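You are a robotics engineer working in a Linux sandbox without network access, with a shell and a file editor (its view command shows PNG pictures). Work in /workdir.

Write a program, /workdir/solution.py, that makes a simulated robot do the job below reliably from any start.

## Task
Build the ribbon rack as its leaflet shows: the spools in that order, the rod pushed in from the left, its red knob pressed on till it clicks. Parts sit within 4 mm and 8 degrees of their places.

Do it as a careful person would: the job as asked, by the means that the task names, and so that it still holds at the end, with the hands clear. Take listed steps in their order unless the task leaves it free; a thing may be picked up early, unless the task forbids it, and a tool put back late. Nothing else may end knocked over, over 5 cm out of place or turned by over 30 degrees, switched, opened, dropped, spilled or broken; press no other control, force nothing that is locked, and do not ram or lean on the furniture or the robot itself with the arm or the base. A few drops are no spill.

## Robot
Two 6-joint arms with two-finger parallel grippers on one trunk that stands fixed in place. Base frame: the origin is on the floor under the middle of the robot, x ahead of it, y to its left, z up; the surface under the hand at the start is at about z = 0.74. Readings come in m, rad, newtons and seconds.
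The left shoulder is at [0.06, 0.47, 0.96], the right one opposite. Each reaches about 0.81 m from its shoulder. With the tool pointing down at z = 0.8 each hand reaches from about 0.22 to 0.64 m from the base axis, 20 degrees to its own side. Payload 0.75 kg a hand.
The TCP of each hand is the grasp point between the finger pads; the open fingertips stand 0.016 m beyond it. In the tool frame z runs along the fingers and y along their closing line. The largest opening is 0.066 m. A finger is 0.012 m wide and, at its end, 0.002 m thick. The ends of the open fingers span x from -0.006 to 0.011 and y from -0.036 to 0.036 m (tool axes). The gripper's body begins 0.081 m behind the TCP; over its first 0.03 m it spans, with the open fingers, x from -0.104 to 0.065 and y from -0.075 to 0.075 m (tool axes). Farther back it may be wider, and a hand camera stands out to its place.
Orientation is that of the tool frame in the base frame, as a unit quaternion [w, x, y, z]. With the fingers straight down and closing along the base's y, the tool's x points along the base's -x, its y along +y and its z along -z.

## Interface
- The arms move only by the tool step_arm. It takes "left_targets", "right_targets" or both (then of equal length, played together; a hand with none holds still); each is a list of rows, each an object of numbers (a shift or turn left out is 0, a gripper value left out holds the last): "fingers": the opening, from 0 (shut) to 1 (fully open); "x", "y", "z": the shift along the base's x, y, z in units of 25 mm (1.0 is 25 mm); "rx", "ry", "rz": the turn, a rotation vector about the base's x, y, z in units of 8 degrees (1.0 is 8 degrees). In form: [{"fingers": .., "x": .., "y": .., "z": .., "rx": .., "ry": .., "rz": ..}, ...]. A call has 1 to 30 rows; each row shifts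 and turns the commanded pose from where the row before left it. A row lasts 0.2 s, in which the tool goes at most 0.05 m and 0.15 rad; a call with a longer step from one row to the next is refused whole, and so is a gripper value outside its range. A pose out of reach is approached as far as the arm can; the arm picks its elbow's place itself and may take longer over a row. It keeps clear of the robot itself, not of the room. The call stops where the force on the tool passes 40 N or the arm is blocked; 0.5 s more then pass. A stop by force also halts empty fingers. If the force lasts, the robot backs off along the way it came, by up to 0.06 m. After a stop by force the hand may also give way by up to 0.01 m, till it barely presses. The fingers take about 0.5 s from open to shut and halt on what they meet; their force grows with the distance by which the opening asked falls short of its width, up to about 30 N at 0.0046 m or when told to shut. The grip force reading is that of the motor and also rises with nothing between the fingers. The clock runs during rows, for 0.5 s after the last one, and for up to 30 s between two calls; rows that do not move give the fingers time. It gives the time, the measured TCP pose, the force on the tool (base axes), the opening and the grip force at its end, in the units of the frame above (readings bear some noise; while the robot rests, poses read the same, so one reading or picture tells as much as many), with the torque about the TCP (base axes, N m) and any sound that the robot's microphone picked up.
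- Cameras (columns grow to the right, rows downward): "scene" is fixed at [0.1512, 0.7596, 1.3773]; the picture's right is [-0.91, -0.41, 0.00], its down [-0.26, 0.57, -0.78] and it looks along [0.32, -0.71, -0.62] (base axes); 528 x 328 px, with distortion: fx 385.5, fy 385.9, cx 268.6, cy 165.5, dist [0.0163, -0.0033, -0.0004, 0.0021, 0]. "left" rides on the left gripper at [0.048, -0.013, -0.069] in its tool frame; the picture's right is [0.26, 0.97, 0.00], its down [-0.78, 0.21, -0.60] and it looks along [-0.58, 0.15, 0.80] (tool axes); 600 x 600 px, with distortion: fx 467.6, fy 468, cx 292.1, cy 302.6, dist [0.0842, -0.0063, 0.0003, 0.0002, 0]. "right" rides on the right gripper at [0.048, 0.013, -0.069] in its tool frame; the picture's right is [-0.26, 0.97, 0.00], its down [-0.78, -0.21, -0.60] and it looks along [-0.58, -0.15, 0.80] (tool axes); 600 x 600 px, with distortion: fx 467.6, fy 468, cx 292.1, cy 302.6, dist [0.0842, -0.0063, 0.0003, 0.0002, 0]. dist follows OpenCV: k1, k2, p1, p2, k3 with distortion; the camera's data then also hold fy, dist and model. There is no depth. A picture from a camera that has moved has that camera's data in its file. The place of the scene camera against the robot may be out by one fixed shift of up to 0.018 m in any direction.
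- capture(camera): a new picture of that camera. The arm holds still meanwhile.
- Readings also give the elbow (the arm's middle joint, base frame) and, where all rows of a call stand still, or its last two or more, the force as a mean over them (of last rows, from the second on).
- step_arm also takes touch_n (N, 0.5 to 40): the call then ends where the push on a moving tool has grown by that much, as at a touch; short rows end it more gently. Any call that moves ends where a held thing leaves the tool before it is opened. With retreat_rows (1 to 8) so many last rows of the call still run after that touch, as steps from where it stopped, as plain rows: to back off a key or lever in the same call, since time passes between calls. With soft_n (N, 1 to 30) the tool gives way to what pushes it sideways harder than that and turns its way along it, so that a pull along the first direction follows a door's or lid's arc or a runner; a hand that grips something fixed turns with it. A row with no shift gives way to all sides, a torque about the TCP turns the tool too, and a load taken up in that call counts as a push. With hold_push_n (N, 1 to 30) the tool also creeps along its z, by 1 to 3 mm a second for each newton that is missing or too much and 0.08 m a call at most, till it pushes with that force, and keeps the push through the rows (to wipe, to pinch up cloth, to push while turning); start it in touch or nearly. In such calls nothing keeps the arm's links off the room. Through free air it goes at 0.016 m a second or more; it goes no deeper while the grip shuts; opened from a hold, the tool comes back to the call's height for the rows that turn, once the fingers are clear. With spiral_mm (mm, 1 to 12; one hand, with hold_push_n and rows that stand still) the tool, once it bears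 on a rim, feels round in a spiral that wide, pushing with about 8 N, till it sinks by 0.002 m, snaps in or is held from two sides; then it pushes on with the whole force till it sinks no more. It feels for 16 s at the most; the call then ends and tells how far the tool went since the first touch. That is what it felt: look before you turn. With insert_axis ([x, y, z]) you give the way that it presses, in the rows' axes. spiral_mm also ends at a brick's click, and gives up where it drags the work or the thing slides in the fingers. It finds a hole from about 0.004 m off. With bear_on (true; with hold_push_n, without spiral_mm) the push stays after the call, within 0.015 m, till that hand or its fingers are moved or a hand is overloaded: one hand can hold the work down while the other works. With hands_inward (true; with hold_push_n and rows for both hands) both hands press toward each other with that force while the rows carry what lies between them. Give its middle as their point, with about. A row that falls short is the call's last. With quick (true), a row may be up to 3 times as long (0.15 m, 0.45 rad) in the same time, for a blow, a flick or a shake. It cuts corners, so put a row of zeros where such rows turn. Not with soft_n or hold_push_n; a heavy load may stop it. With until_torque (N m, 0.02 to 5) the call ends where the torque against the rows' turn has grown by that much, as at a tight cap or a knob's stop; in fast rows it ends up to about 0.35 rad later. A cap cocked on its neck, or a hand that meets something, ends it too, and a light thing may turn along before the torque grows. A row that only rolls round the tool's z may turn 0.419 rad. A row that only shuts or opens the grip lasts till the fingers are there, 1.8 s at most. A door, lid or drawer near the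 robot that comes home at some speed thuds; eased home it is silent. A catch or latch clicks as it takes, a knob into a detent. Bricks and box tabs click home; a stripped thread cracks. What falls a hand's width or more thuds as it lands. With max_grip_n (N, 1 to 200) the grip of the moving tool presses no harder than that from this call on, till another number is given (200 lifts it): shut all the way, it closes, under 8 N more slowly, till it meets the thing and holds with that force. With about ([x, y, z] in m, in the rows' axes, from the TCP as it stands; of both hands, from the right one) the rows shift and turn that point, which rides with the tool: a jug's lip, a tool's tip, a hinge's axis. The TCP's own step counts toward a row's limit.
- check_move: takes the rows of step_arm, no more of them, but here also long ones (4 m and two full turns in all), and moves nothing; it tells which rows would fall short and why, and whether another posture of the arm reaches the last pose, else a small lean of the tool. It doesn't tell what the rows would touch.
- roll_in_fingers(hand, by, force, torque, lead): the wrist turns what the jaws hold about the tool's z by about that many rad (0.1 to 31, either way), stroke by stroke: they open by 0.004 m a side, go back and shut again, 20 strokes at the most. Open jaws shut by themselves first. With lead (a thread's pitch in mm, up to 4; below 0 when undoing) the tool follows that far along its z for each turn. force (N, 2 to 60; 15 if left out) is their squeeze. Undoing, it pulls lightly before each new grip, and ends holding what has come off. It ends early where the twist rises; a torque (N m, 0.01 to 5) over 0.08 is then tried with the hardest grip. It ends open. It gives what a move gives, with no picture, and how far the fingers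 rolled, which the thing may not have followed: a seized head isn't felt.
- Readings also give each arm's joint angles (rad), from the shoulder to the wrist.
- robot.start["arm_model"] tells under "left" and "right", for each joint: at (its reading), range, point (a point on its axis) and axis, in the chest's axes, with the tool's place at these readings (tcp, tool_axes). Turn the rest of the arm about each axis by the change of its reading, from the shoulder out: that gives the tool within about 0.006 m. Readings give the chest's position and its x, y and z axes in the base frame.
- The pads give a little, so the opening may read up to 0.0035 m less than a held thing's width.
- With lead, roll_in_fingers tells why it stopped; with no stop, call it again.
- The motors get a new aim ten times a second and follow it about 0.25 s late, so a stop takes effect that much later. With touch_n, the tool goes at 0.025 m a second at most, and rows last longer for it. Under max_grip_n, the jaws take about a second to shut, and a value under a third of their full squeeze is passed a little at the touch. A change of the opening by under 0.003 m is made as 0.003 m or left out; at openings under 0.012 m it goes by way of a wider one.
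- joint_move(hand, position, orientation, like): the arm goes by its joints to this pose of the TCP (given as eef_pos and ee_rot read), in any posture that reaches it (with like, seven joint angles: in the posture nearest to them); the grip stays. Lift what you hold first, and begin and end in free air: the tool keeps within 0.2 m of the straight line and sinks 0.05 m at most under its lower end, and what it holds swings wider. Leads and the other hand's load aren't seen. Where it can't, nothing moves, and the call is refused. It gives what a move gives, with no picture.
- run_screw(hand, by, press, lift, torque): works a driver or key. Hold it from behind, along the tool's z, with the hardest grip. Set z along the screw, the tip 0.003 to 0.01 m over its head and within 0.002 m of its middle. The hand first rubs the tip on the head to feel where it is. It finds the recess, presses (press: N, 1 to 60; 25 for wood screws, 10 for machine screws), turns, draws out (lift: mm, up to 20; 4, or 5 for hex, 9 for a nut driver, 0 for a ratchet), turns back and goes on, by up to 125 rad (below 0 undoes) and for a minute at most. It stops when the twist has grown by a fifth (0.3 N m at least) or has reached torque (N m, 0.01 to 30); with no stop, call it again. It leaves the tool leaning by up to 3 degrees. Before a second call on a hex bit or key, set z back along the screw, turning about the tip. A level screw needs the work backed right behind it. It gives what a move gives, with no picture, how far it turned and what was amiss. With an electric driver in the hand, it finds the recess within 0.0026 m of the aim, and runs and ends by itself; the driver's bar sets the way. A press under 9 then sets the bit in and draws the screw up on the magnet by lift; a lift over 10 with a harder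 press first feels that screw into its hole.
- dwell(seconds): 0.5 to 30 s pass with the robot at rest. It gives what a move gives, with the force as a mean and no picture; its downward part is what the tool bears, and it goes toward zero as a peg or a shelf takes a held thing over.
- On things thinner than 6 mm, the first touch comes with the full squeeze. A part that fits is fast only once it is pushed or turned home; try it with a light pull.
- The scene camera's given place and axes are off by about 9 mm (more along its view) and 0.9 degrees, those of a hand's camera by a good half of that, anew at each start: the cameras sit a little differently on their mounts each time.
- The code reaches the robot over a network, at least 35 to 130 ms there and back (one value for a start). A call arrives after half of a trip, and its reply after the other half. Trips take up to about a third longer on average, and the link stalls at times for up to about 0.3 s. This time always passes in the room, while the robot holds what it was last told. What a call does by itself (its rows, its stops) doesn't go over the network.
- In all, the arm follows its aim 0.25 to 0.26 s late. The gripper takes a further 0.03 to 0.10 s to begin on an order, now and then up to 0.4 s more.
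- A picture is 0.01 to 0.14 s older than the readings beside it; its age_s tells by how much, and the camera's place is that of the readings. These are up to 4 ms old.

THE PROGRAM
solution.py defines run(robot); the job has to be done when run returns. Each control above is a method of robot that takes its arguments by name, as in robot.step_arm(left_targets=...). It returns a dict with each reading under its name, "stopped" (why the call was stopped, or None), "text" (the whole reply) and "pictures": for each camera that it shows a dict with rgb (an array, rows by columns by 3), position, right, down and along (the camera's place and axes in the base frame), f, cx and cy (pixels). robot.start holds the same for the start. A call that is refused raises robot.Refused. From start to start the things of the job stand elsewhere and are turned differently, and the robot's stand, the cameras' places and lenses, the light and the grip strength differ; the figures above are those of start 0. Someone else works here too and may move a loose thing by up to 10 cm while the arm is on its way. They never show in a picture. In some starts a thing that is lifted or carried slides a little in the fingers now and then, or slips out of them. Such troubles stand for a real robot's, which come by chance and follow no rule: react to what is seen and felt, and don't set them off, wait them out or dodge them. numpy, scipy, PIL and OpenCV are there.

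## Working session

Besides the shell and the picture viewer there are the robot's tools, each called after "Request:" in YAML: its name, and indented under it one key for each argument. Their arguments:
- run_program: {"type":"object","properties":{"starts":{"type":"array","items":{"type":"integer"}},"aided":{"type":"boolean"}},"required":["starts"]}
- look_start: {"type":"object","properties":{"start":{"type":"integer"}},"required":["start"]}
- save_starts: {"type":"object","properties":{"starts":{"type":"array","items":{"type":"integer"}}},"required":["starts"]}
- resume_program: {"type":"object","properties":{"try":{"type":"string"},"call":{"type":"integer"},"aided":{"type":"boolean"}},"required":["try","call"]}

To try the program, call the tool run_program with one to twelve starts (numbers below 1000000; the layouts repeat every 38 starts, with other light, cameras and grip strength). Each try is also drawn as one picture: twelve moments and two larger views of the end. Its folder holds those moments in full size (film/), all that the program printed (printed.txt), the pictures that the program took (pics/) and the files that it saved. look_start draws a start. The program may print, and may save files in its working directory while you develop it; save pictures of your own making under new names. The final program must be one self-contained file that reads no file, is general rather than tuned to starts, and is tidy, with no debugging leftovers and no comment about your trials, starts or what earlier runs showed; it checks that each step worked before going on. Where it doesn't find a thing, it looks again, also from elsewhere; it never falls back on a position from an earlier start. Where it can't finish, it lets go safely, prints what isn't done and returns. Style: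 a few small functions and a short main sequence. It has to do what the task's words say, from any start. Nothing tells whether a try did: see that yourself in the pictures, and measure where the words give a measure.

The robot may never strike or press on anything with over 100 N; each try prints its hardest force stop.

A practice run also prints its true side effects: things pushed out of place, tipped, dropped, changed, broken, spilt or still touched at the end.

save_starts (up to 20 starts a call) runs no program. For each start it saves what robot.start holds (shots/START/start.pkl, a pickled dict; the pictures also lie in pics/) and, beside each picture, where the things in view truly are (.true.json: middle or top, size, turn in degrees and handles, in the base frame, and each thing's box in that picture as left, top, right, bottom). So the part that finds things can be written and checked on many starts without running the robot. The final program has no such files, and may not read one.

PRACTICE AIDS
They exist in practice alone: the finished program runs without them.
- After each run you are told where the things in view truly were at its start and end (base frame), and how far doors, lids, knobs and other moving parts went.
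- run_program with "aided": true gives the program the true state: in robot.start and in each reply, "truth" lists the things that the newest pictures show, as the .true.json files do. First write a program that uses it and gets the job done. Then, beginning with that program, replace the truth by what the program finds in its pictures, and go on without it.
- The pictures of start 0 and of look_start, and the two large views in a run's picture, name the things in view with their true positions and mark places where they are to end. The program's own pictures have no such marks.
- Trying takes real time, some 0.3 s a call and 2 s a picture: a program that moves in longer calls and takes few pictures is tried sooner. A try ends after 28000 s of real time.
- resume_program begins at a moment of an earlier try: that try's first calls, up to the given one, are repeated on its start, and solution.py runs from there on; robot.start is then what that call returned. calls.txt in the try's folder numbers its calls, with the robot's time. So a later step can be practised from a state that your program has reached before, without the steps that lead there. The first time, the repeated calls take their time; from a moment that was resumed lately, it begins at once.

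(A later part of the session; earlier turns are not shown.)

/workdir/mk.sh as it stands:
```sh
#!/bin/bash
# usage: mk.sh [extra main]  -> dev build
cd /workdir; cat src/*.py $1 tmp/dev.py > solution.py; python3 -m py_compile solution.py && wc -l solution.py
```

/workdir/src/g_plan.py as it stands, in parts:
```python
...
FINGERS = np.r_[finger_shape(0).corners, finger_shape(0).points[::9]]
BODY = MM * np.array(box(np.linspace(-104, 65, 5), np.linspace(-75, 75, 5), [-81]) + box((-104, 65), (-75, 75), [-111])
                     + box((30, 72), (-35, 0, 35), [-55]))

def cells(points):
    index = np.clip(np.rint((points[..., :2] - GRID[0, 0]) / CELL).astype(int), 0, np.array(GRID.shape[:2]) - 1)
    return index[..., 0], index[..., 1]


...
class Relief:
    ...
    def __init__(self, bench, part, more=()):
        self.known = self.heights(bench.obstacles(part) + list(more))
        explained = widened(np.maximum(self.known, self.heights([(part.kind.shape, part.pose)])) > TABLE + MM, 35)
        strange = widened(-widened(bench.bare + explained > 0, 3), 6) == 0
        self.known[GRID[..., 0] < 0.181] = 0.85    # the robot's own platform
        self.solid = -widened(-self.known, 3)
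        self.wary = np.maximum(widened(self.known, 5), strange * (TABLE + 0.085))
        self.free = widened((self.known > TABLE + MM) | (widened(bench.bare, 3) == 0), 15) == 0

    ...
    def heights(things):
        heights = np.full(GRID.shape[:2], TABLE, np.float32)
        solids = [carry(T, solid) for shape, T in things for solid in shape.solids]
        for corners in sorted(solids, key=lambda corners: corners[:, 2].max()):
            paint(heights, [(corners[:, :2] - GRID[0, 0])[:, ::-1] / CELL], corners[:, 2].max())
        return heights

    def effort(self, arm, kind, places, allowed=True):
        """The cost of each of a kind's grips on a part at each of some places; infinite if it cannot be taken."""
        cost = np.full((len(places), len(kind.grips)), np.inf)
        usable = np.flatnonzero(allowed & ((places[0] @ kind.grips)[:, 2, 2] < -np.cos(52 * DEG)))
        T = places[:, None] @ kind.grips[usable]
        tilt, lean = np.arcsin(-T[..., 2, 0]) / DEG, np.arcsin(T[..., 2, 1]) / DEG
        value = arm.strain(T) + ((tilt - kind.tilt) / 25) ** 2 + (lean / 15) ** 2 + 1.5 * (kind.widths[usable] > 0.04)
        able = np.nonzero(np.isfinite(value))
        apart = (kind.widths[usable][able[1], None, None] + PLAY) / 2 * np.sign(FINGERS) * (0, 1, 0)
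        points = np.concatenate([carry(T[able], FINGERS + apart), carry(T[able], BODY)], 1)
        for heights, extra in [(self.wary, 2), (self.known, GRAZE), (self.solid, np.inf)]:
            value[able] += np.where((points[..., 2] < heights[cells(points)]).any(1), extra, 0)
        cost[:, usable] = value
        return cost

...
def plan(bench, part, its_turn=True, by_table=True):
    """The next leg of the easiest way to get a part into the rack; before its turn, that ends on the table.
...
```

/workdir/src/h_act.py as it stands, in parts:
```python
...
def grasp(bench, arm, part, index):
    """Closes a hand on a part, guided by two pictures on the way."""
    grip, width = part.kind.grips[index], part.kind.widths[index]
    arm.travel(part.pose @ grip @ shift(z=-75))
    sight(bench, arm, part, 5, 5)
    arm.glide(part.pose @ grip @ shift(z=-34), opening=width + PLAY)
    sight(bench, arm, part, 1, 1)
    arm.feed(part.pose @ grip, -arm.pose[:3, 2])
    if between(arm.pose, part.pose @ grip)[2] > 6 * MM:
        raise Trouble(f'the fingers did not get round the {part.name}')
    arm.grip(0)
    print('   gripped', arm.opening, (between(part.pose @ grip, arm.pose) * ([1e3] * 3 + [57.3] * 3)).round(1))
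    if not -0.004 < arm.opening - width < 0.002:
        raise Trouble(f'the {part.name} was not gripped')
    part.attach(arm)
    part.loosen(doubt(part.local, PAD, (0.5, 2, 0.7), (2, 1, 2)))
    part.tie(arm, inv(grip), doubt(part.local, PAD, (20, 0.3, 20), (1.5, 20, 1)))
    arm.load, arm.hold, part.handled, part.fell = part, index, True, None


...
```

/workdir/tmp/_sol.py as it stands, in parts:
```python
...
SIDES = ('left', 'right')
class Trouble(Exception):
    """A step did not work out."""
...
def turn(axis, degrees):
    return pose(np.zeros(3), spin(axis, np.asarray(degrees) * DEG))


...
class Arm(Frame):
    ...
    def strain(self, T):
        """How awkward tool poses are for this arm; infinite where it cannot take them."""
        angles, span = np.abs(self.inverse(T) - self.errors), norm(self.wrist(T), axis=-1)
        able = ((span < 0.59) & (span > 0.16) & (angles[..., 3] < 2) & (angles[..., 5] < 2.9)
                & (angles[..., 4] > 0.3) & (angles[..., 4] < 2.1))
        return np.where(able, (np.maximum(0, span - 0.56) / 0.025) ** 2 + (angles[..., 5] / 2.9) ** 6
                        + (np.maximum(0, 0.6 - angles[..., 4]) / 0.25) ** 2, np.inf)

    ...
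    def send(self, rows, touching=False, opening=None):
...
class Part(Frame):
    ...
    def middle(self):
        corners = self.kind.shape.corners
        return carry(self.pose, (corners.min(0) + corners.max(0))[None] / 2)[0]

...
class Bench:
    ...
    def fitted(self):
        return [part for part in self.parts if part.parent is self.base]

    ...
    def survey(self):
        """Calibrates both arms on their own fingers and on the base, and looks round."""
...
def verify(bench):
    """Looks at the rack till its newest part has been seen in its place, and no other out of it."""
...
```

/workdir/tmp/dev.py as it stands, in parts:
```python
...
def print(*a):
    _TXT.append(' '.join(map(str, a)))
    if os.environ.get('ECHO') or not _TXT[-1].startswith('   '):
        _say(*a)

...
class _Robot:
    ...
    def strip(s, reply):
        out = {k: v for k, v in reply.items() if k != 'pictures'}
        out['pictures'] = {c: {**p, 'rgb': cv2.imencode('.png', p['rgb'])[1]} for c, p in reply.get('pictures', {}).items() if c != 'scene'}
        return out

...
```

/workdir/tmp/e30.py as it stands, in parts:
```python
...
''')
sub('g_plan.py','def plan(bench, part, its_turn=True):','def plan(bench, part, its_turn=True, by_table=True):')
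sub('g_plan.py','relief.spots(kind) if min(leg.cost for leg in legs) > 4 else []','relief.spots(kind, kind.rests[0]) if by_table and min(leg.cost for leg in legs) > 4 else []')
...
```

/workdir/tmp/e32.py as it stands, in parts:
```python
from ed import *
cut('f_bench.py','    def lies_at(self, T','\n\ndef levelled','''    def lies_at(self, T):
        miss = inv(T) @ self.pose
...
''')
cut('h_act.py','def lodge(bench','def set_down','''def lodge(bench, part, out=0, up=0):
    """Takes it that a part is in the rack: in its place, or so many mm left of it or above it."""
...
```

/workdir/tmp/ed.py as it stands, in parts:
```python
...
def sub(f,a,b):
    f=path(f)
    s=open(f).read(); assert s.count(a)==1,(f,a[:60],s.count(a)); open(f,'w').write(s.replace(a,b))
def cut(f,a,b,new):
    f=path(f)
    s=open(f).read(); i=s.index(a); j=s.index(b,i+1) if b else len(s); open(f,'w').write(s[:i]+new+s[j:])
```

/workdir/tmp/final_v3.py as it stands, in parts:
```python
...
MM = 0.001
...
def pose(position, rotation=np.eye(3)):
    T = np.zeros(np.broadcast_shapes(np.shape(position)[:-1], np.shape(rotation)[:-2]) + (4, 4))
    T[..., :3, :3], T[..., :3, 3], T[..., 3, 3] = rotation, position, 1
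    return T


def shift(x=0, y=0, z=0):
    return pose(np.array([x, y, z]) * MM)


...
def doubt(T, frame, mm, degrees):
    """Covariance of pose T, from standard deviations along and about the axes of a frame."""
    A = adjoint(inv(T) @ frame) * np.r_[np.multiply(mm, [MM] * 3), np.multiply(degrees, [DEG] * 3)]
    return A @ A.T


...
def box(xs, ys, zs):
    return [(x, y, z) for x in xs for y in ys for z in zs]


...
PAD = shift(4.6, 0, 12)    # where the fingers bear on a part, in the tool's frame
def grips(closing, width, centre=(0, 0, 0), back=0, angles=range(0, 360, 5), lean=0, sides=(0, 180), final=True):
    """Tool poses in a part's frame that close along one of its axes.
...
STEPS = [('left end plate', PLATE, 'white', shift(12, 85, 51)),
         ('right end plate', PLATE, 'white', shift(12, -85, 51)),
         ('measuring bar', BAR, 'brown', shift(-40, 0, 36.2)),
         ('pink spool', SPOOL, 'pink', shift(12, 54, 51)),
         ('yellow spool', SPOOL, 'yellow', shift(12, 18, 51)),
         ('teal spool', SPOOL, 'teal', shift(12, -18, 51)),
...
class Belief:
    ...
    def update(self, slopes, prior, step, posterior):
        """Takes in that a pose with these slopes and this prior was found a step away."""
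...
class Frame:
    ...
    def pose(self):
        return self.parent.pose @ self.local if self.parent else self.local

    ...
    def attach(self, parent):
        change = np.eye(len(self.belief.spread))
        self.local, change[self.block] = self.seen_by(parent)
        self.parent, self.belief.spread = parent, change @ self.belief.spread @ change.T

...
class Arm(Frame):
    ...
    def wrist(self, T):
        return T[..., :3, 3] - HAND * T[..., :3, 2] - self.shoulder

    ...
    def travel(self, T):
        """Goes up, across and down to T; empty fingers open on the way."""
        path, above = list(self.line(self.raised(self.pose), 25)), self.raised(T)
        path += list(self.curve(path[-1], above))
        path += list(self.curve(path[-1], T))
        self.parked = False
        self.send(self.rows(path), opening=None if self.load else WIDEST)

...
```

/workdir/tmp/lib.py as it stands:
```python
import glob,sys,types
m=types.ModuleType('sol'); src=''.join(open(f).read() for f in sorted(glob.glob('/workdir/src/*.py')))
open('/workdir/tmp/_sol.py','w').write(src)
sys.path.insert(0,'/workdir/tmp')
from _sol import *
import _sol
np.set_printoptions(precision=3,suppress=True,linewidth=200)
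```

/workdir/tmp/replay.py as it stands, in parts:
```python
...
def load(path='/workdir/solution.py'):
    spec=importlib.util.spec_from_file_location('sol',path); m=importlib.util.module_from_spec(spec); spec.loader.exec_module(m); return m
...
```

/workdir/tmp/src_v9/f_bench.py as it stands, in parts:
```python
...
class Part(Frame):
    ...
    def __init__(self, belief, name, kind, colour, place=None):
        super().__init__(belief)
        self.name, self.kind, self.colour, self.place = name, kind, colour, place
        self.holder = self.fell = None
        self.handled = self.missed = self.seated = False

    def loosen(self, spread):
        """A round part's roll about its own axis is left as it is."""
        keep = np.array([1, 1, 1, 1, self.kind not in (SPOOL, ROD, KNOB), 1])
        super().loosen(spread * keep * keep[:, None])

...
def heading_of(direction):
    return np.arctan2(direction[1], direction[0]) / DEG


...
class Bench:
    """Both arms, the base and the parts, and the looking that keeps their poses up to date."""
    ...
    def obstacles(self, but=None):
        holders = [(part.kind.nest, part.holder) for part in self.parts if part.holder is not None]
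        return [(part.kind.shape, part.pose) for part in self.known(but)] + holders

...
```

```bash
cd /workdir/runs; for s in 3073 3074 3077; do echo "== $s"; grep -E "==|DROP|Trouble|!!" 043_start$s/log.txt | cut -c1-150 | head -48; done; python3 - <<'EOF'
import pickle
L=pickle.load(open('/workdir/runs/043_start3074/log.pkl','rb'))
for i in (207,209): print(L[i][2]['text'][:700]); print()
L=pickle.load(open('/workdir/runs/043_start3073/log.pkl','rb'))
for i in (50,380): print(L[i][2]['text'][:400]); print()
EOF
```

```text
== 3073
   == locate #2 t=0 base
   == locate #18 t=94 left end plate
   == grasp #20 t=100 right left end plate w 0.01 tcp [ 262. -171.  805.] yaw 172 tilt 10 lean -0
   == set_down #40 t=127 right left end plate tcp [280. -23. 802.] yaw 90 tilt 10 lean -0
DROP left end plate at [ 269. -121.  913.] rel base [-119. -167.  149.] low 142 tipped -40
!! 43 step_arm None ['heard: thud']
Trouble: emulated drop
   == recover #44 t=136 
!! 50 step_arm None []
   == locate #50 t=143 left end plate
   == grasp #53 t=183 left left end plate w 0.042 tcp [ 297. -120.  767.] yaw -127 tilt 18 lean 10
!! 72 step_arm stopped in row 7 (left hand): the held thing left the tool; the commanded pose is now the measured one ['stopped in row 7 (left hand): 
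Trouble: the left arm stopped: stopped in row 7 (left hand): the held thing left the tool; the commanded pose is now the measured one
   == recover #72 t=209 
   == locate #78 t=218 left end plate
   == grasp #82 t=263 left left end plate w 0.042 tcp [ 299. -118.  766.] yaw -122 tilt 21 lean 9
   == set_down #102 t=289 left left end plate tcp [424. 340. 759.] yaw 15 tilt 0 lean 0
   == grasp #112 t=309 left left end plate w 0.056 tcp [475. 354. 754.] yaw 15 tilt -40 lean 0
   == set_down #130 t=332 left left end plate tcp [373. 210. 804.] yaw -105 tilt 50 lean 0
   == grasp #140 t=353 left left end plate w 0.01 tcp [363. 203. 802.] yaw -16 tilt 10 lean -0
   == put #159 t=377 left left end plate tcp [388. 132. 807.] yaw -0 tilt 10 lean -0
   == verify #191 t=417 
   == locate #192 t=417 pink spool
   == grasp #195 t=426 right pink spool w 0.02 tcp [ 415. -192.  797.] yaw -14 tilt 10 lean -0
   == set_down #217 t=450 right pink spool tcp [280. -69. 795.] yaw 90 tilt 10 lean 0
DROP pink spool at [317. -96. 904.] rel base [ -71. -144.  140.] low 137 tipped -42
Trouble: emulated drop
   == recover #221 t=461 
   == verify #227 t=469 
   == locate #228 t=469 pink spool
   == grasp #231 t=488 left pink spool w 0.051000000000000004 tcp [290. -71. 766.] yaw -136 tilt 39 lean 1
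   == set_down #253 t=515 left pink spool tcp [370. 214. 769.] yaw 90 tilt -50 lean -0
   == grasp #263 t=537 left pink spool w 0.02 tcp [368. 199. 793.] yaw -0 tilt 10 lean 0
   == put #284 t=563 left pink spool tcp [401. 102. 816.] yaw 180 tilt 10 lean 0
   == verify #312 t=602 
   == locate #313 t=602 knob
   == grasp #319 t=622 left knob w 0.022 tcp [437. 215. 764.] yaw -133 tilt 25 lean -0
   == set_down #338 t=649 left knob tcp [340. -99. 764.] yaw -75 tilt 25 lean -0
DROP knob at [432. 104. 850.] rel base [41. 58. 87.] low 98 tipped 0
Trouble: emulated drop
   == recover #341 t=655 
   == verify #347 t=663 
   == locate #348 t=663 knob
   == grasp #354 t=733 left knob w 0.022 tcp [484. 118. 761.] yaw -144 tilt -25 lean -6
   == set_down #375 t=791 left knob tcp [ 334. -126.  760.] yaw -30 tilt 50 lean -0
!! 380 step_arm None []
!! 384 step_arm None []
   == grasp #387 t=822 right knob w 0.022 tcp [ 338. -129.  764.] yaw 151 tilt 20 lean 0
== 3074
   == locate #5 t=19 base
   == locate #20 t=89 left end plate
   == grasp #23 t=103 left left end plate w 0.01 tcp [262. -93. 803.] yaw -174 tilt -15 lean -0
   == put #47 t=131 left left end plate tcp [435. 176. 802.] yaw 179 tilt -15 lean 0
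DROP left end plate at [ 262. -100.  911.] rel base [-183. -191.  148.] low 141 tipped -42
Trouble: emulated drop
   == recover #51 t=138 
   == locate #57 t=146 left end plate
   == grasp #61 t=158 right left end plate w 0.056 tcp [ 281. -163.  767.] yaw -76 tilt -1 lean 3
   == set_down #80 t=210 right left end plate tcp [ 345. -160.  762.] yaw -0 tilt 15 lean -0
   == grasp #89 t=227 right left end plate w 0.056 tcp [ 356. -161.  754.] yaw 0 tilt -40 lean -0
   == set_down #108 t=252 right left end plate tcp [257. 103. 806.] yaw 135 tilt 50 lean 0
   == grasp #119 t=278 left left end plate w 0.01 tcp [258. 118. 802.] yaw -135 tilt 10 lean -0
   == put #141 t=303 left left end plate tcp [447. 176. 806.] yaw -1 tilt 10 lean -0
   == verify #168 t=340 
   == locate #169 t=340 pink spool
   == grasp #172 t=347 right pink spool w 0.02 tcp [566. -32. 794.] yaw 3 tilt 40 lean 0
   == set_down #192 t=372 right pink spool tcp [340.  20. 793.] yaw 90 tilt 10 lean -0
DROP pink spool at [361.  20. 830.] rel base [-85. -70.  67.] low 64 tipped 48
Trouble: emulated drop
   == recover #196 t=384 
   == verify #202 t=391 
   == locate #203 t=391 pink spool
   == grasp #205 t=396 right pink spool w 0.051000000000000004 tcp [343.  11. 760.] yaw -180 tilt -41 lean 0
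!! 207 step_arm None []
!! 209 step_arm None []
!! 211 step_arm None []
Trouble: the fingers did not get round the pink spool
   == recover #246 t=453 
   == verify #252 t=461 
   == locate #253 t=461 pink spool
   == grasp #257 t=494 left pink spool w 0.051000000000000004 tcp [350.  14. 765.] yaw -30 tilt 41 lean 0
Trouble: the pink spool is not where it was expected
   == recover #261 t=503 
   == verify #267 t=511 
   == locate #268 t=511 pink spool
   == grasp #271 t=530 right pink spool w 0.051000000000000004 tcp [334.  71. 766.] yaw -1 tilt 51 lean 1
!! 273 step_arm None []
!! 275 step_arm None []
!! 277 step_arm None []
Trouble: the fingers did not get round the pink spool
   == recover #312 t=569 
   == verify #318 t=576 
   == locate #319 t=576 pink spool
   == grasp #324 t=604 right pink spool w 0.051000000000000004 tcp [334.  72. 765.] yaw -0 tilt 51 lean 0
!! 326 step_arm None []
!! 328 step_arm None []
!! 330 step_arm None []
== 3077
   == locate #2 t=0 base
   == locate #18 t=61 left end plate
   == grasp #20 t=66 right left end plate w 0.01 tcp [ 388. -129.  805.] yaw -12 tilt 11 lean -0
   == set_down #42 t=91 right left end plate tcp [360.  20. 802.] yaw 0 tilt 10 lean -0
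DROP left end plate at [362.  23. 915.] rel base [-177.  -22.  152.] low 147 tipped -47
!! 45 step_arm None ['heard: thud']
Trouble: emulated drop
   == recover #46 t=100 
   == locate #52 t=108 left end plate
   == grasp #55 t=147 left left end plate w 0.056 tcp [385.  77. 756.] yaw 80 tilt -38 lean 0
   == set_down #75 t=171 left left end plate tcp [421.  18. 804.] yaw 15 tilt 50 lean -0
   == grasp #85 t=189 left left end plate w 0.01 tcp [428.  31. 802.] yaw -76 tilt 10 lean -0
   == put #107 t=214 left left end plate tcp [539. 130. 806.] yaw -0 tilt 10 lean 0
   == verify #138 t=252 
   == locate #139 t=252 pink spool
   == grasp #142 t=261 right pink spool w 0.02 tcp [ 560. -217.  797.] yaw -19 tilt 10 lean 0
   == set_down #164 t=286 right pink spool tcp [340. -11. 792.] yaw 90 tilt 10 lean -0
DROP pink spool at [426. -63. 910.] rel base [-112. -109.  147.] low 143 tipped -38
!! 167 step_arm None ['heard: thud']
Trouble: emulated drop
   == recover #168 t=296 
   == verify #174 t=304 
   == locate #175 t=304 pink spool
   == grasp #177 t=308 right pink spool w 0.051000000000000004 tcp [429. -64. 760.] yaw -45 tilt -40 lean 0
Trouble: the fingers did not get round the pink spool
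   == recover #217 t=358 
   == verify #223 t=366 
   == locate #226 t=372 pink spool
   == grasp #228 t=375 right pink spool w 0.051000000000000004 tcp [428. -63. 759.] yaw -45 tilt -40 lean 0
   == set_down #248 t=413 right pink spool tcp [430.  74. 778.] yaw 90 tilt 50 lean 0
   == grasp #259 t=439 left pink spool w 0.02 tcp [431.  80. 793.] yaw -0 tilt 10 lean -0
   == put #279 t=462 left pink spool tcp [546. 100. 816.] yaw 0 tilt 20 lean 0
   == verify #307 t=496 
   == locate #308 t=496 knob
   == grasp #313 t=510 left knob w 0.022 tcp [444. 149. 764.] yaw -89 tilt 25 lean 0
   == set_down #334 t=534 left knob tcp [430.  50. 762.] yaw -90 tilt 25 lean 0
DROP knob at [440. 145. 821.] rel base [-106.   99.   58.] low 69 tipped 41
Trouble: emulated drop
   == recover #338 t=540 
   == verify #344 t=547 
   == locate #347 t=553 knob
   == grasp #353 t=600 left knob w 0.022 tcp [418. 275. 765.] yaw -59 tilt 12 lean -24
   == set_down #373 t=647 left knob tcp [434. -35. 764.] yaw 4 tilt 9 lean -24
   == grasp #383 t=670 right knob w 0.022 tcp [428. -42. 763.] yaw 0 tilt 35 lean -0
   == press #403 t=694 right knob tcp [551. -57. 804.] yaw 90 tilt 35 lean 0
   == verify #412 t=716 
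clock: 421.9
left_eef_pos: [0.3009, 0.4595, 0.9919]
left_ee_rot: [-0.015, -0.037, 0.999, -0.008]
left_force: [1.3, -0.4, -0.8]
left_ft_torque: [0.04, -0.02, 0.01]
left_opening: 0.066
left_grasp_force: 0.0
left_joint angles: [0.03, -0.342, 0.0, 2.152, 0.017, 1.361, 0.099]
left_elbow: [0.015, 0.4712, 1.263]
right_eef_pos: [0.2827, 0.0309, 0.8326]
right_ee_rot: [-0.028, 0.93, 0.03, 0.364]
right_force: [-0.3, -1.0, 2.0]
right_ft_torque: [-0.12, 0.03, -0.03]
right_opening: 0.0658
right_grasp_force: 0.0
right_joint angles: [1.393, 0.726, 0.0, 1.429, -0.913, 0.969, -1.278]
right_elbow: [0.103, -0.23, 1.145]
right hand out of reach, approached as far as the arm can: row 3 (row 3: the arm would meet 

clock: 423.9
left_eef_pos: [0.3009, 0.4595, 0.992]
left_ee_rot: [-0.015, -0.037, 0.999, -0.008]
left_force: [0.8, -0.5, -0.2]
left_ft_torque: [0.03, 0.0, 0.01]
left_opening: 0.066
left_grasp_force: 0.1
left_joint angles: [0.03, -0.342, 0.0, 2.152, 0.017, 1.361, 0.099]
left_elbow: [0.015, 0.4712, 1.263]
right_eef_pos: [0.2823, 0.0308, 0.8318]
right_ee_rot: [-0.028, 0.931, 0.03, 0.363]
right_force: [0.5, -2.2, 2.0]
right_ft_torque: [-0.1, -0.1, 0.03]
right_opening: 0.0587
right_grasp_force: 0.0
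right_joint angles: [1.393, 0.728, 0.0, 1.429, -0.911, 0.969, -1.278]
right_elbow: [0.103, -0.23, 1.145]
right hand out of reach, approached as far as the arm can: row 1 (row 1: the arm would meet the r

clock: 143.3
left_eef_pos: [0.3127, 0.4555, 0.9915]
left_ee_rot: [0.018, 0.024, 1.0, -0.003]
left_force: [0.1, 1.2, 0.7]
left_ft_torque: [-0.01, 0.01, 0.01]
left_opening: 0.066
left_grasp_force: 0.1
left_joint angles: [0.052, -0.346, 0.0, 2.157, 0.005, 1.293, 0.003]
left_elbow: [0.014, 0.472, 1.2621]
right_eef_pos: [0.2996, -0.0943, 0.9474]
right_ee_rot: [0.296, 0.875, -0.36, -0.135]
right_force: 

clock: 805.0
left_eef_pos: [0.3282, -0.1323, 0.7679]
left_ee_rot: [0.475, 0.239, 0.835, -0.14]
left_force: [1.0, -1.2, 2.7]
left_ft_torque: [0.04, 0.05, -0.1]
left_opening: 0.0216
left_grasp_force: 32.6
left_joint angles: [1.333, 1.054, 0.0, 1.19, -1.55, 0.642, 2.007]
left_elbow: [0.128, 0.1879, 1.057]
left hand out of reach, approached as far as the arm can: row 3 (row 3: the arm would meet the r
```

```bash
cd /workdir/tmp && cat > plat.py <<'EOF'
from lib import *
import pickle,glob,os,re
bad=[];good=[]
for f in sorted(glob.glob('../runs/04[013]_*/log.pkl')+glob.glob('../runs/03[5-9]_*/log.pkl')+glob.glob('../runs/02[5-9]_*/log.pkl')):
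    try: L=pickle.load(open(f,'rb'))
    except Exception: continue
    for i,(name,kw,r) in enumerate(L):
        if name!='step_arm': continue
        for side in SIDES:
            if side+'_targets' not in kw: continue
            R=Rotation.from_quat(np.roll(r[side+'_ee_rot'],-1)).as_matrix(); p=np.array(r[side+'_eef_pos']); w=p-0.2*R[:,2]
            if 'out of reach' in r['text']:
                why=[l for l in r['text'].split('\n') if 'out of reach' in l][0][-110:]
                n=len(kw[side+'_targets']); rows=[int(x) for x in re.findall(r'row (\d+)',r['text'])]
                bad.append((f.split('/')[2],i,side,w.round(3),p.round(3),n,max(rows),why[-60:]))
            else: good.append(np.r_[w,p])
last=None
for b in bad:
    if (b[0],b[2])!=last or b[1]-li>6: print(*b)
    last=(b[0],b[2]); li=b[1]
g=np.array(good); print(len(g))
for z0,z1 in ((.86,.9),(.9,.92),(.92,.94),(.94,.96),(.96,1.0),(1,1.1)):
    s=g[(g[:,2]>z0)&(g[:,2]<=z1)]
    print(z0,z1,len(s),[tuple(x[:2].round(3).tolist()) for x in s[np.argsort(s[:,0])][[0,5,20,60]]] if len(s)>60 else s[:,0].min() if len(s) else '')
EOF
timeout 200 python3 plat.py
```

```text
025_start31 126 left [0.361 0.091 1.172] [0.405 0.066 0.979] 21 20  arm would meet the other arm; short by 0.004 m and 0.0 rad)
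028_start1086 481 right [ 0.394 -0.249  0.897] [ 0.321 -0.114  0.769] 1 1 e that pose from this posture; short by 0.0 m and 0.052 rad)
028_start1090 299 right [ 0.586 -0.182  1.025] [ 0.671 -0.194  0.844] 16 5  end (1 is at the shoulder); short by 0.033 m and 0.052 rad)
028_start1095 87 left [0.542 0.133 0.948] [0.394 0.191 0.827] 7 4 ts end (1 is at the shoulder); short by 0.005 m and 0.0 rad)
028_start1098 572 left [ 0.354 -0.046  0.957] [0.325 0.037 0.777] 11 8  end (1 is at the shoulder); short by 0.005 m and 0.017 rad)
028_start1099 131 right [0.33  0.033 1.114] [ 0.354 -0.107  0.972] 7 2 ts end (1 is at the shoulder); short by 0.006 m and 0.0 rad)
037_start2060 164 right [ 0.518 -0.132  1.001] [ 0.346 -0.15   0.901] 7 4 ts end (1 is at the shoulder); short by 0.007 m and 0.0 rad)
043_start3073 50 right [ 0.389 -0.01   1.105] [ 0.3   -0.094  0.947] 6 2 its end (1 is at the shoulder); short by 0.01 m and 0.0 rad)
043_start3073 380 left [ 0.183 -0.04   0.87 ] [ 0.328 -0.132  0.768] 6 3 m would meet the robot's body; short by 0.003 m and 0.0 rad)
043_start3074 207 right [0.148 0.016 0.979] [0.283 0.031 0.833] 4 3 m would meet the robot's body; short by 0.007 m and 0.0 rad)
043_start3074 273 right [0.105 0.074 0.955] [0.263 0.091 0.834] 5 4 m would meet the robot's body; short by 0.007 m and 0.0 rad)
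043_start3074 326 right [0.104 0.072 0.954] [0.264 0.09  0.835] 5 4 m would meet the robot's body; short by 0.013 m and 0.0 rad)
043_start3074 379 right [0.102 0.075 0.955] [0.262 0.092 0.836] 5 4 m would meet the robot's body; short by 0.012 m and 0.0 rad)
40573
0.86 0.9 22 0.16432535805282486
0.9 0.92 132 [(0.189, -0.024), (0.28, -0.155), (0.292, 0.097), (0.362, -0.003)]
0.92 0.94 408 [(0.155, -0.015), (0.221, 0.101), (0.24, 0.06), (0.287, 0.02)]
0.94 0.96 2349 [(0.102, 0.073), (0.102, 0.073), (0.102, 0.073), (0.104, 0.072)]
0.96 1.0 12868 [(0.046, 0.07), (0.084, -0.067), (0.134, 0.02), (0.146, 0.015)]
1 1.1 18777 [(0.055, -0.073), (0.121, -0.01), (0.18, -0.313), (0.21, 0.042)]
```

```bash
cd /workdir/tmp && python3 - <<'EOF'
from ed import *
cut('g_plan.py','BODY = MM','\n\ndef cells','''# The hand's underside, its edges along the way on which it comes, its camera and its wrist.
BODY = MM * np.array(box(np.linspace(-104, 65, 5), np.linspace(-75, 75, 5), [-81])
                     + box((-104, 65), (-75, 0, 75), (-111, -136, -161, -186))
                     + box((30, 72), (-35, 0, 35), [-55]) + box((-40, 40), [0], (-200, -240)))
''')
sub('g_plan.py',"""        self.known = self.heights(bench.obstacles(part) + list(more))
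""","""        self.known, self.balked = self.heights(bench.obstacles(part) + list(more)), part.balked
""")
sub('g_plan.py',"""        cost = np.full((len(places), len(kind.grips)), np.inf)
""","""        if len(places) > 200:
            return np.concatenate([self.effort(arm, kind, some, allowed) for some in np.array_split(places, 10)])
        cost = np.full((len(places), len(kind.grips)), np.inf)
""")
sub('g_plan.py',"""        able = np.nonzero(np.isfinite(value))
""","""        value += sum(4 * (norm((T - tool) * (1, 1, 1, 20), axis=(-2, -1)) < 0.6) for tool in self.balked)
        able = np.nonzero(np.isfinite(value))
""")
sub('f_bench.py',"""        self.handled = self.missed = self.seated = False
""","""        self.handled = self.missed = self.seated = False
        self.balked = []    # tool poses in which taking it did not work
""")
sub('h_act.py',"""    arm.travel(part.pose @ grip @ shift(z=-75))
""","""    part.balked.append(part.pose @ grip)
    arm.travel(part.pose @ grip @ shift(z=-75))
""")
sub('h_act.py',"""    part.attach(arm)
    part.loosen(doubt(part.local, PAD, (0.5""","""    part.balked.pop()
    part.attach(arm)
    part.loosen(doubt(part.local, PAD, (0.5""")
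EOF
cat > cmpplan.py <<'EOF'
import sys,pickle,glob,types,importlib.util,numpy as np,cv2,time,resource
def load(p):
    spec=importlib.util.spec_from_file_location('s',p);S=importlib.util.module_from_spec(spec);spec.loader.exec_module(S);return S
if sys.argv[1]=='new': open('_new.py','w').write(''.join(open(f).read() for f in sorted(glob.glob('/workdir/src/*.py'))))
S=load('_new.py' if sys.argv[1]=='new' else 'final_v3.py')
t=time.time()
for run in sorted(glob.glob('/workdir/runs/041_*')):
    for i in range(9):
        n=[l for l in open(run+'/log.txt') if '== locate' in l and l.strip().endswith(S.STEPS[i][0])][-1].split('#')[1].split()[0]
        d=pickle.load(open(f'{run}/ck_{int(n):03d}.pkl','rb')); st=d['start']
        r=types.SimpleNamespace(start={**st,'pictures':{c:{**p,'rgb':cv2.imdecode(p['rgb'],1)} for c,p in st['pictures'].items()}})
        b=S.Bench(r); fs=[b.left,b.right,b.left.camera,b.right.camera,b.base]+b.parts
        for f,s in zip(fs,d['frames']): f.__dict__.update({k: fs[v[1]] if isinstance(v,tuple) and v[:1]==('frame',) else v for k,v in s.items()})
        b.belief.spread[:],b.bare=d['spread'],d['bare']; part=b.parts[i]
        if part.local is None: continue
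        try:
            leg=S.plan(b,part); T=part.pose@part.kind.grips[leg.take]
            print(run[-4:],part.name,leg.arm.side,round(leg.cost,1),T[:3,2].round(2),None if leg.spot is None else (leg.spot[:2,3].round(3),round(S.heading_of(leg.spot[:,1]))))
        except S.Trouble as e: print(run[-4:],part.name,e)
print('time',time.time()-t,resource.getrusage(0).ru_maxrss//1000,file=sys.stderr)
EOF
(timeout 400 python3 cmpplan.py old > p_old.txt &) ; timeout 400 python3 cmpplan.py new > p_new.txt; sleep 3; wc -l p_old.txt p_new.txt; diff p_old.txt p_new.txt; awk '{print}' p_new.txt | grep -E " [0-9]{2,}\.[0-9] "
```

```text
  107 p_old.txt
  107 p_new.txt
  214 total
62c62
< 3076 knob right 0.4 [ 0.36  0.45 -0.82] None
---
> 3076 knob right 0.8 [ 0.32  0.39 -0.86] None
88c88
< 3079 rod left 3.4 [ 0.11 -0.53 -0.84] None
---
> 3079 rod left 3.6 [ 0.1  -0.46 -0.88] None
time 70.08309268951416 546
time 104.27888488769531 253
```

```bash
cd /workdir/tmp && cp -r ../src src_v10 && cat > main_flat2.py <<'EOF'


# ---- dev: parts let fall over the middle of the table
LIMIT = 1000
_pick0, _D = pick_up, {}


def pick_up(bench, leg):
    _pick0(bench, leg)
    part, arm = leg.part, leg.arm
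    rng = _D.setdefault('rng', np.random.default_rng(int(bench.robot.start['pictures']['left']['rgb'].astype(np.int64).sum()) + 5))
    if part in _D:
        return
    _D[part] = True
    for _ in range(200):
        T = arm.pose.copy()
        T[:3, 3] = rng.uniform(0.28, 0.4), bench.base.middle()[1] + rng.uniform(-0.12, 0.08), 0.87
        T = T @ turn('z', rng.uniform(-60, 60)) @ turn('x', rng.uniform(38, 50) * rng.choice([-1, 1]))
        if arm.strain(T) < 3 and (T @ shift(z=-200))[0, 3] > 0.25:
            arm.travel(T)
            break
    print('DROP', part.name, 'at', (part.middle() * 1e3).round())
    arm.send([{}, {}], True, arm.opening + 0.005)
    arm.send([{}], True, 0)
    raise Trouble('emulated drop')


def next_part(bench, early):
    if bench.base.local is None:
        bench.survey()
    if sum('not found' in line for line in _TXT) > 0:
        return None
    if bench.fitted():
        verify(bench)
    return next((part for part in [bench.parts[i] for i in (0, 3, 4)] if not part.seated), None)
EOF
(timeout 100 python3 mc.py "[5]" 2 > m2.txt 2>&1 &) ; timeout 100 python3 mc.py "[1]" 2; cat m2.txt; cd .. && ./mk.sh tmp/main_flat2.py
```

```text
   3078 right end plate 1 [501. -67. 745.] rel base [  11. -163.  -18.]
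right end plate [((1, 'NONE'), 1), ((1, 'shift'), 8), ((2, 'shift'), 12), ((2, 'upright'), 3)] time 2.2 max 4.0 mem 216
teal spool [((0, 'direct'), 10), ((0, 'upright'), 4), ((1, 'shift'), 2), ((1, 'upright'), 8)] time 1.5 max 3.5 mem 199
2001 solution.py
```

Request:
run_program:
  starts: [3090,3093,3071,3074,3077]
  aided: true

```text
start 3090: the program ran to its end; ended at 689 s after 394 calls; force stops 0; side effects: none; picture: runs/044_start3090/film.png
truly, at the start (base frame, m): end plate middle [0.309, -0.103, 0.779], turned -87.0 degrees; end plate middle [0.312, -0.151, 0.779], turned -87.0 degrees; measuring bar middle [0.299, 0.072, 0.749], turned -86.0 degrees; ribbon spool middle [0.487, -0.16, 0.771], turned 170.0 degrees; ribbon spool middle [0.499, -0.089, 0.771], turned 170.0 degrees; ribbon spool middle [0.48, -0.195, 0.771], turned 170.0 degrees; ribbon spool middle [0.493, -0.124, 0.771], turned 170.0 degrees; ribbon rod middle [0.312, 0.31, 0.748], turned 102.0 degrees; rod knob middle [0.509, 0.271, 0.751], turned 171.0 degrees; ribbon rack base middle [0.493, 0.095, 0.762], turned -90.0 degrees; slotted holder middle [0.329, -0.126, 0.75], turned -87.0 degrees; spool pin middle [0.385, 0.49, 0.781], turned 0.0 degrees; card reel holder middle [0.49, -0.142, 0.751], turned -100.0 degrees; cone holder middle [0.495, 0.485, 0.76], turned 0.0 degrees; ribbon rack leaflet middle [0.768, 0.188, 0.873], turned -77.0 degrees; pin holder middle [0.385, 0.53, 0.751], turned -90.0 degrees
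truly, at the end (base frame, m): end plate middle [0.309, -0.105, 0.779], turned -86.0 degrees; end plate middle [0.487, 0.18, 0.779], turned -90.0 degrees; measuring bar middle [0.295, 0.07, 0.749], turned -85.0 degrees; ribbon spool middle [0.505, 0.148, 0.791], turned 0.0 degrees; ribbon spool middle [0.505, 0.112, 0.791], turned 0.0 degrees; ribbon spool middle [0.478, -0.201, 0.771], turned 171.0 degrees; ribbon spool middle [0.491, -0.131, 0.771], turned 157.0 degrees; ribbon rod middle [0.31, 0.31, 0.748], turned 100.0 degrees; slotted holder middle [0.329, -0.128, 0.75], turned -86.0 degrees; card reel holder middle [0.488, -0.148, 0.751], turned -100.0 degrees; ribbon rack base middle [0.493, 0.095, 0.762], turned -90.0 degrees; spool pin middle [0.385, 0.49, 0.781], turned 0.0 degrees; spool pin middle [0.385, 0.53, 0.781], turned 0.0 degrees; pin holder middle [0.385, 0.53, 0.751], turned -90.0 degrees; spool pin middle [0.385, 0.57, 0.781], turned 0.0 degrees
DROP left end plate at [323. 113. 855.]
Trouble: emulated drop
Trouble: the left end plate is not where it was expected
DROP pink spool at [333. 187. 854.]
Trouble: emulated drop
DROP yellow spool at [364.  83. 855.]
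Trouble: emulated drop
Not seen in place: right end plate, measuring bar, teal spool, purple spool, rod, knob
calls 395 clock 689.1 real 971 cpu 183

start 3093: the program ran to its end; ended at 702 s after 396 calls; force stops 0; side effects: none; picture: runs/044_start3093/film.png
truly, at the start (base frame, m): end plate middle [0.323, -0.099, 0.779], turned -71.0 degrees; end plate middle [0.339, -0.145, 0.779], turned -71.0 degrees; measuring bar middle [0.29, 0.07, 0.749], turned -114.0 degrees; ribbon spool middle [0.489, -0.078, 0.771], turned 173.0 degrees; ribbon spool middle [0.498, -0.007, 0.771], turned 173.0 degrees; ribbon spool middle [0.485, -0.114, 0.771], turned 173.0 degrees; ribbon spool middle [0.493, -0.042, 0.771], turned 173.0 degrees; ribbon rod middle [0.276, 0.348, 0.748], turned 89.0 degrees; rod knob middle [0.441, 0.301, 0.751], turned 173.0 degrees; slotted holder middle [0.349, -0.116, 0.75], turned -71.0 degrees; card reel holder middle [0.491, -0.06, 0.751], turned -97.0 degrees; ribbon rack base middle [0.443, 0.145, 0.762], turned -90.0 degrees; ribbon rack leaflet middle [0.667, 0.048, 0.873], turned -93.0 degrees; spool pin middle [0.335, 0.54, 0.781], turned 0.0 degrees; cone holder middle [0.445, 0.535, 0.76], turned 0.0 degrees
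truly, at the end (base frame, m): end plate middle [0.323, -0.101, 0.779], turned -71.0 degrees; end plate middle [0.438, 0.23, 0.779], turned -90.0 degrees; measuring bar middle [0.275, 0.056, 0.745], turned -111.0 degrees; ribbon spool middle [0.456, 0.198, 0.791], turned 180.0 degrees; ribbon spool middle [0.456, 0.162, 0.791], turned 0.0 degrees; ribbon spool middle [0.485, -0.114, 0.771], turned 173.0 degrees; ribbon spool middle [0.493, -0.042, 0.771], turned -6.0 degrees; ribbon rod middle [0.276, 0.348, 0.748], turned 89.0 degrees; rod knob middle [0.441, 0.301, 0.751], turned 173.0 degrees; slotted holder middle [0.348, -0.118, 0.75], turned -71.0 degrees; ribbon rack base middle [0.443, 0.145, 0.762], turned -90.0 degrees; card reel holder middle [0.491, -0.06, 0.751], turned -97.0 degrees; spool pin middle [0.335, 0.54, 0.781], turned 0.0 degrees; ribbon rack leaflet middle [0.667, 0.048, 0.873], turned -93.0 degrees; cone holder middle [0.445, 0.535, 0.76], turned 0.0 degrees
DROP left end plate at [374.  71. 854.]
Trouble: emulated drop
DROP pink spool at [304. 152. 855.]
Trouble: emulated drop
DROP yellow spool at [359. 150. 854.]
Trouble: emulated drop
Not seen in place: right end plate, measuring bar, teal spool, purple spool, rod, knob
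calls 397 clock 701.9 real 999 cpu 201

start 3071: the program ran to its end; ended at 299 s after 100 calls; force stops 0; side effects: none; picture: runs/044_start3071/film.png
truly, at the start (base frame, m): end plate middle [0.391, -0.161, 0.779], turned -93.0 degrees; end plate middle [0.388, -0.209, 0.779], turned -93.0 degrees; measuring bar middle [0.366, 0.01, 0.749], turned 99.0 degrees; ribbon spool middle [0.55, -0.215, 0.771], turned -148.0 degrees; ribbon spool middle [0.512, -0.154, 0.771], turned -148.0 degrees; ribbon spool middle [0.569, -0.246, 0.771], turned -148.0 degrees; ribbon spool middle [0.531, -0.185, 0.771], turned -148.0 degrees; ribbon rod middle [0.371, 0.251, 0.748], turned 103.0 degrees; rod knob middle [0.449, 0.227, 0.751], turned -175.0 degrees; slotted holder middle [0.408, -0.186, 0.75], turned -93.0 degrees; ribbon rack base middle [0.543, 0.045, 0.762], turned -90.0 degrees; card reel holder middle [0.54, -0.2, 0.751], turned -58.0 degrees; spool pin middle [0.435, 0.44, 0.781], turned 0.0 degrees; spool pin middle [0.435, 0.48, 0.781], turned 0.0 degrees; cone holder middle [0.545, 0.435, 0.76], turned 0.0 degrees; pin holder middle [0.435, 0.48, 0.751], turned -90.0 degrees
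truly, at the end (base frame, m): end plate middle [0.39, -0.162, 0.779], turned -93.0 degrees; end plate middle [0.113, 0.172, 0.051], turned 145.0 degrees; measuring bar middle [0.37, 0.005, 0.749], turned 97.0 degrees; ribbon spool middle [0.55, -0.215, 0.771], turned -148.0 degrees; ribbon spool middle [0.512, -0.154, 0.771], turned -148.0 degrees; ribbon spool middle [0.569, -0.246, 0.771], turned -148.0 degrees; ribbon spool middle [0.531, -0.185, 0.771], turned -148.0 degrees; ribbon rod middle [0.371, 0.251, 0.748], turned 103.0 degrees; rod knob middle [0.449, 0.227, 0.751], turned -175.0 degrees; slotted holder middle [0.407, -0.187, 0.75], turned -93.0 degrees; card reel holder middle [0.54, -0.2, 0.751], turned -58.0 degrees; spool pin middle [0.435, 0.44, 0.781], turned 0.0 degrees; spool pin middle [0.435, 0.48, 0.781], turned 0.0 degrees; ribbon rack base middle [0.543, 0.045, 0.762], turned -90.0 degrees; pin holder middle [0.435, 0.48, 0.751], turned -90.0 degrees; spool pin middle [0.435, 0.52, 0.781], turned 0.0 degrees
DROP left end plate at [305.  85. 854.]
!! 44 step_arm None ['heard: thud']
Trouble: emulated drop
Trouble: the left end plate was not found
Not seen in place: left end plate, right end plate, measuring bar, pink spool, yellow spool, teal spool, purple spool, rod, knob
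calls 101 clock 299.2 real 504 cpu 113

start 3074: the program ran to its end; ended at 816 s after 439 calls; force stops 0; side effects: none; picture: runs/044_start3074/film.png
truly, at the start (base frame, m): end plate middle [0.26, -0.044, 0.779], turned -83.0 degrees; end plate middle [0.266, -0.092, 0.779], turned -83.0 degrees; measuring bar middle [0.299, 0.09, 0.749], turned 59.0 degrees; ribbon spool middle [0.58, -0.026, 0.771], turned -176.0 degrees; ribbon spool middle [0.575, 0.046, 0.771], turned -176.0 degrees; ribbon spool middle [0.583, -0.062, 0.771], turned -176.0 degrees; ribbon spool middle [0.577, 0.01, 0.771], turned -176.0 degrees; ribbon rod middle [0.27, 0.304, 0.748], turned 88.0 degrees; rod knob middle [0.447, 0.244, 0.751], turned 160.0 degrees; slotted holder middle [0.282, -0.066, 0.75], turned -83.0 degrees; ribbon rack base middle [0.443, 0.095, 0.762], turned -90.0 degrees; cone holder middle [0.445, 0.485, 0.76], turned 0.0 degrees; card reel holder middle [0.579, -0.008, 0.751], turned -86.0 degrees; pin holder middle [0.335, 0.53, 0.751], turned -90.0 degrees; cone holder middle [0.52, 0.535, 0.76], turned 0.0 degrees; cone holder middle [0.44, 0.565, 0.76], turned 0.0 degrees
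truly, at the end (base frame, m): end plate middle [0.26, -0.041, 0.779], turned -83.0 degrees; end plate middle [0.437, 0.18, 0.779], turned -90.0 degrees; measuring bar middle [0.3, 0.089, 0.749], turned 59.0 degrees; ribbon spool middle [0.456, 0.149, 0.791], turned 0.0 degrees; ribbon spool middle [0.455, 0.113, 0.791], turned 180.0 degrees; ribbon spool middle [0.583, -0.061, 0.771], turned 5.0 degrees; ribbon spool middle [0.578, 0.011, 0.771], turned -177.0 degrees; ribbon rod middle [0.27, 0.304, 0.748], turned 88.0 degrees; rod knob middle [0.447, 0.244, 0.751], turned 160.0 degrees; slotted holder middle [0.281, -0.063, 0.75], turned -83.0 degrees; ribbon rack base middle [0.443, 0.095, 0.762], turned -90.0 degrees; spool pin middle [0.335, 0.49, 0.781], turned 0.0 degrees; spool pin middle [0.335, 0.53, 0.781], turned 0.0 degrees; cone holder middle [0.445, 0.485, 0.76], turned 0.0 degrees; pin holder middle [0.335, 0.53, 0.751], turned -90.0 degrees; card reel holder middle [0.579, -0.007, 0.751], turned -86.0 degrees
DROP left end plate at [322. 143. 853.]
Trouble: emulated drop
Trouble: the left end plate was not gripped
DROP pink spool at [328.  99. 855.]
Trouble: emulated drop
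DROP yellow spool at [394.  72. 851.]
Trouble: emulated drop
Not seen in place: right end plate, measuring bar, teal spool, purple spool, rod, knob
calls 440 clock 815.8 real 1149 cpu 260

start 3077: the program ran to its end; ended at 516 s after 247 calls; force stops 0; side effects: rr pink on the floor; picture: runs/044_start3077/film.png
truly, at the start (base frame, m): end plate middle [0.387, -0.129, 0.779], turned -101.0 degrees; end plate middle [0.378, -0.176, 0.779], turned -101.0 degrees; measuring bar middle [0.351, 0.19, 0.749], turned 96.0 degrees; ribbon spool middle [0.566, -0.218, 0.771], turned 162.0 degrees; ribbon spool middle [0.588, -0.15, 0.771], turned 162.0 degrees; ribbon spool middle [0.554, -0.252, 0.771], turned 162.0 degrees; ribbon spool middle [0.577, -0.184, 0.771], turned 162.0 degrees; ribbon rod middle [0.398, 0.248, 0.748], turned 93.0 degrees; rod knob middle [0.418, 0.094, 0.751], turned 158.0 degrees; slotted holder middle [0.4, -0.156, 0.75], turned -101.0 degrees; card reel holder middle [0.571, -0.201, 0.751], turned -108.0 degrees; ribbon rack base middle [0.543, 0.045, 0.762], turned -90.0 degrees
truly, at the end (base frame, m): end plate middle [0.537, 0.13, 0.779], turned -90.0 degrees; end plate middle [0.377, -0.177, 0.779], turned -101.0 degrees; measuring bar middle [0.352, 0.194, 0.749], turned 96.0 degrees; ribbon spool middle [0.587, -0.152, 0.771], turned 161.0 degrees; ribbon spool middle [0.553, -0.254, 0.771], turned 167.0 degrees; ribbon spool middle [0.576, -0.186, 0.771], turned 161.0 degrees; ribbon rod middle [0.398, 0.248, 0.748], turned 93.0 degrees; rod knob middle [0.418, 0.094, 0.751], turned 158.0 degrees; slotted holder middle [0.4, -0.158, 0.75], turned -101.0 degrees; card reel holder middle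 [0.57, -0.203, 0.751], turned -109.0 degrees; ribbon rack base middle [0.543, 0.045, 0.762], turned -90.0 degrees; pin holder middle [0.435, 0.48, 0.751], turned -90.0 degrees; cone holder middle [0.545, 0.435, 0.76], turned 0.0 degrees
DROP left end plate at [329.  49. 855.]
Trouble: emulated drop
DROP pink spool at [290. 134. 858.]
!! 190 step_arm None ['heard: thud']
Trouble: emulated drop
Trouble: the pink spool was not found
Not seen in place: right end plate, measuring bar, pink spool, yellow spool, teal spool, purple spool, rod, knob
calls 248 clock 516.4 real 710 cpu 153
```

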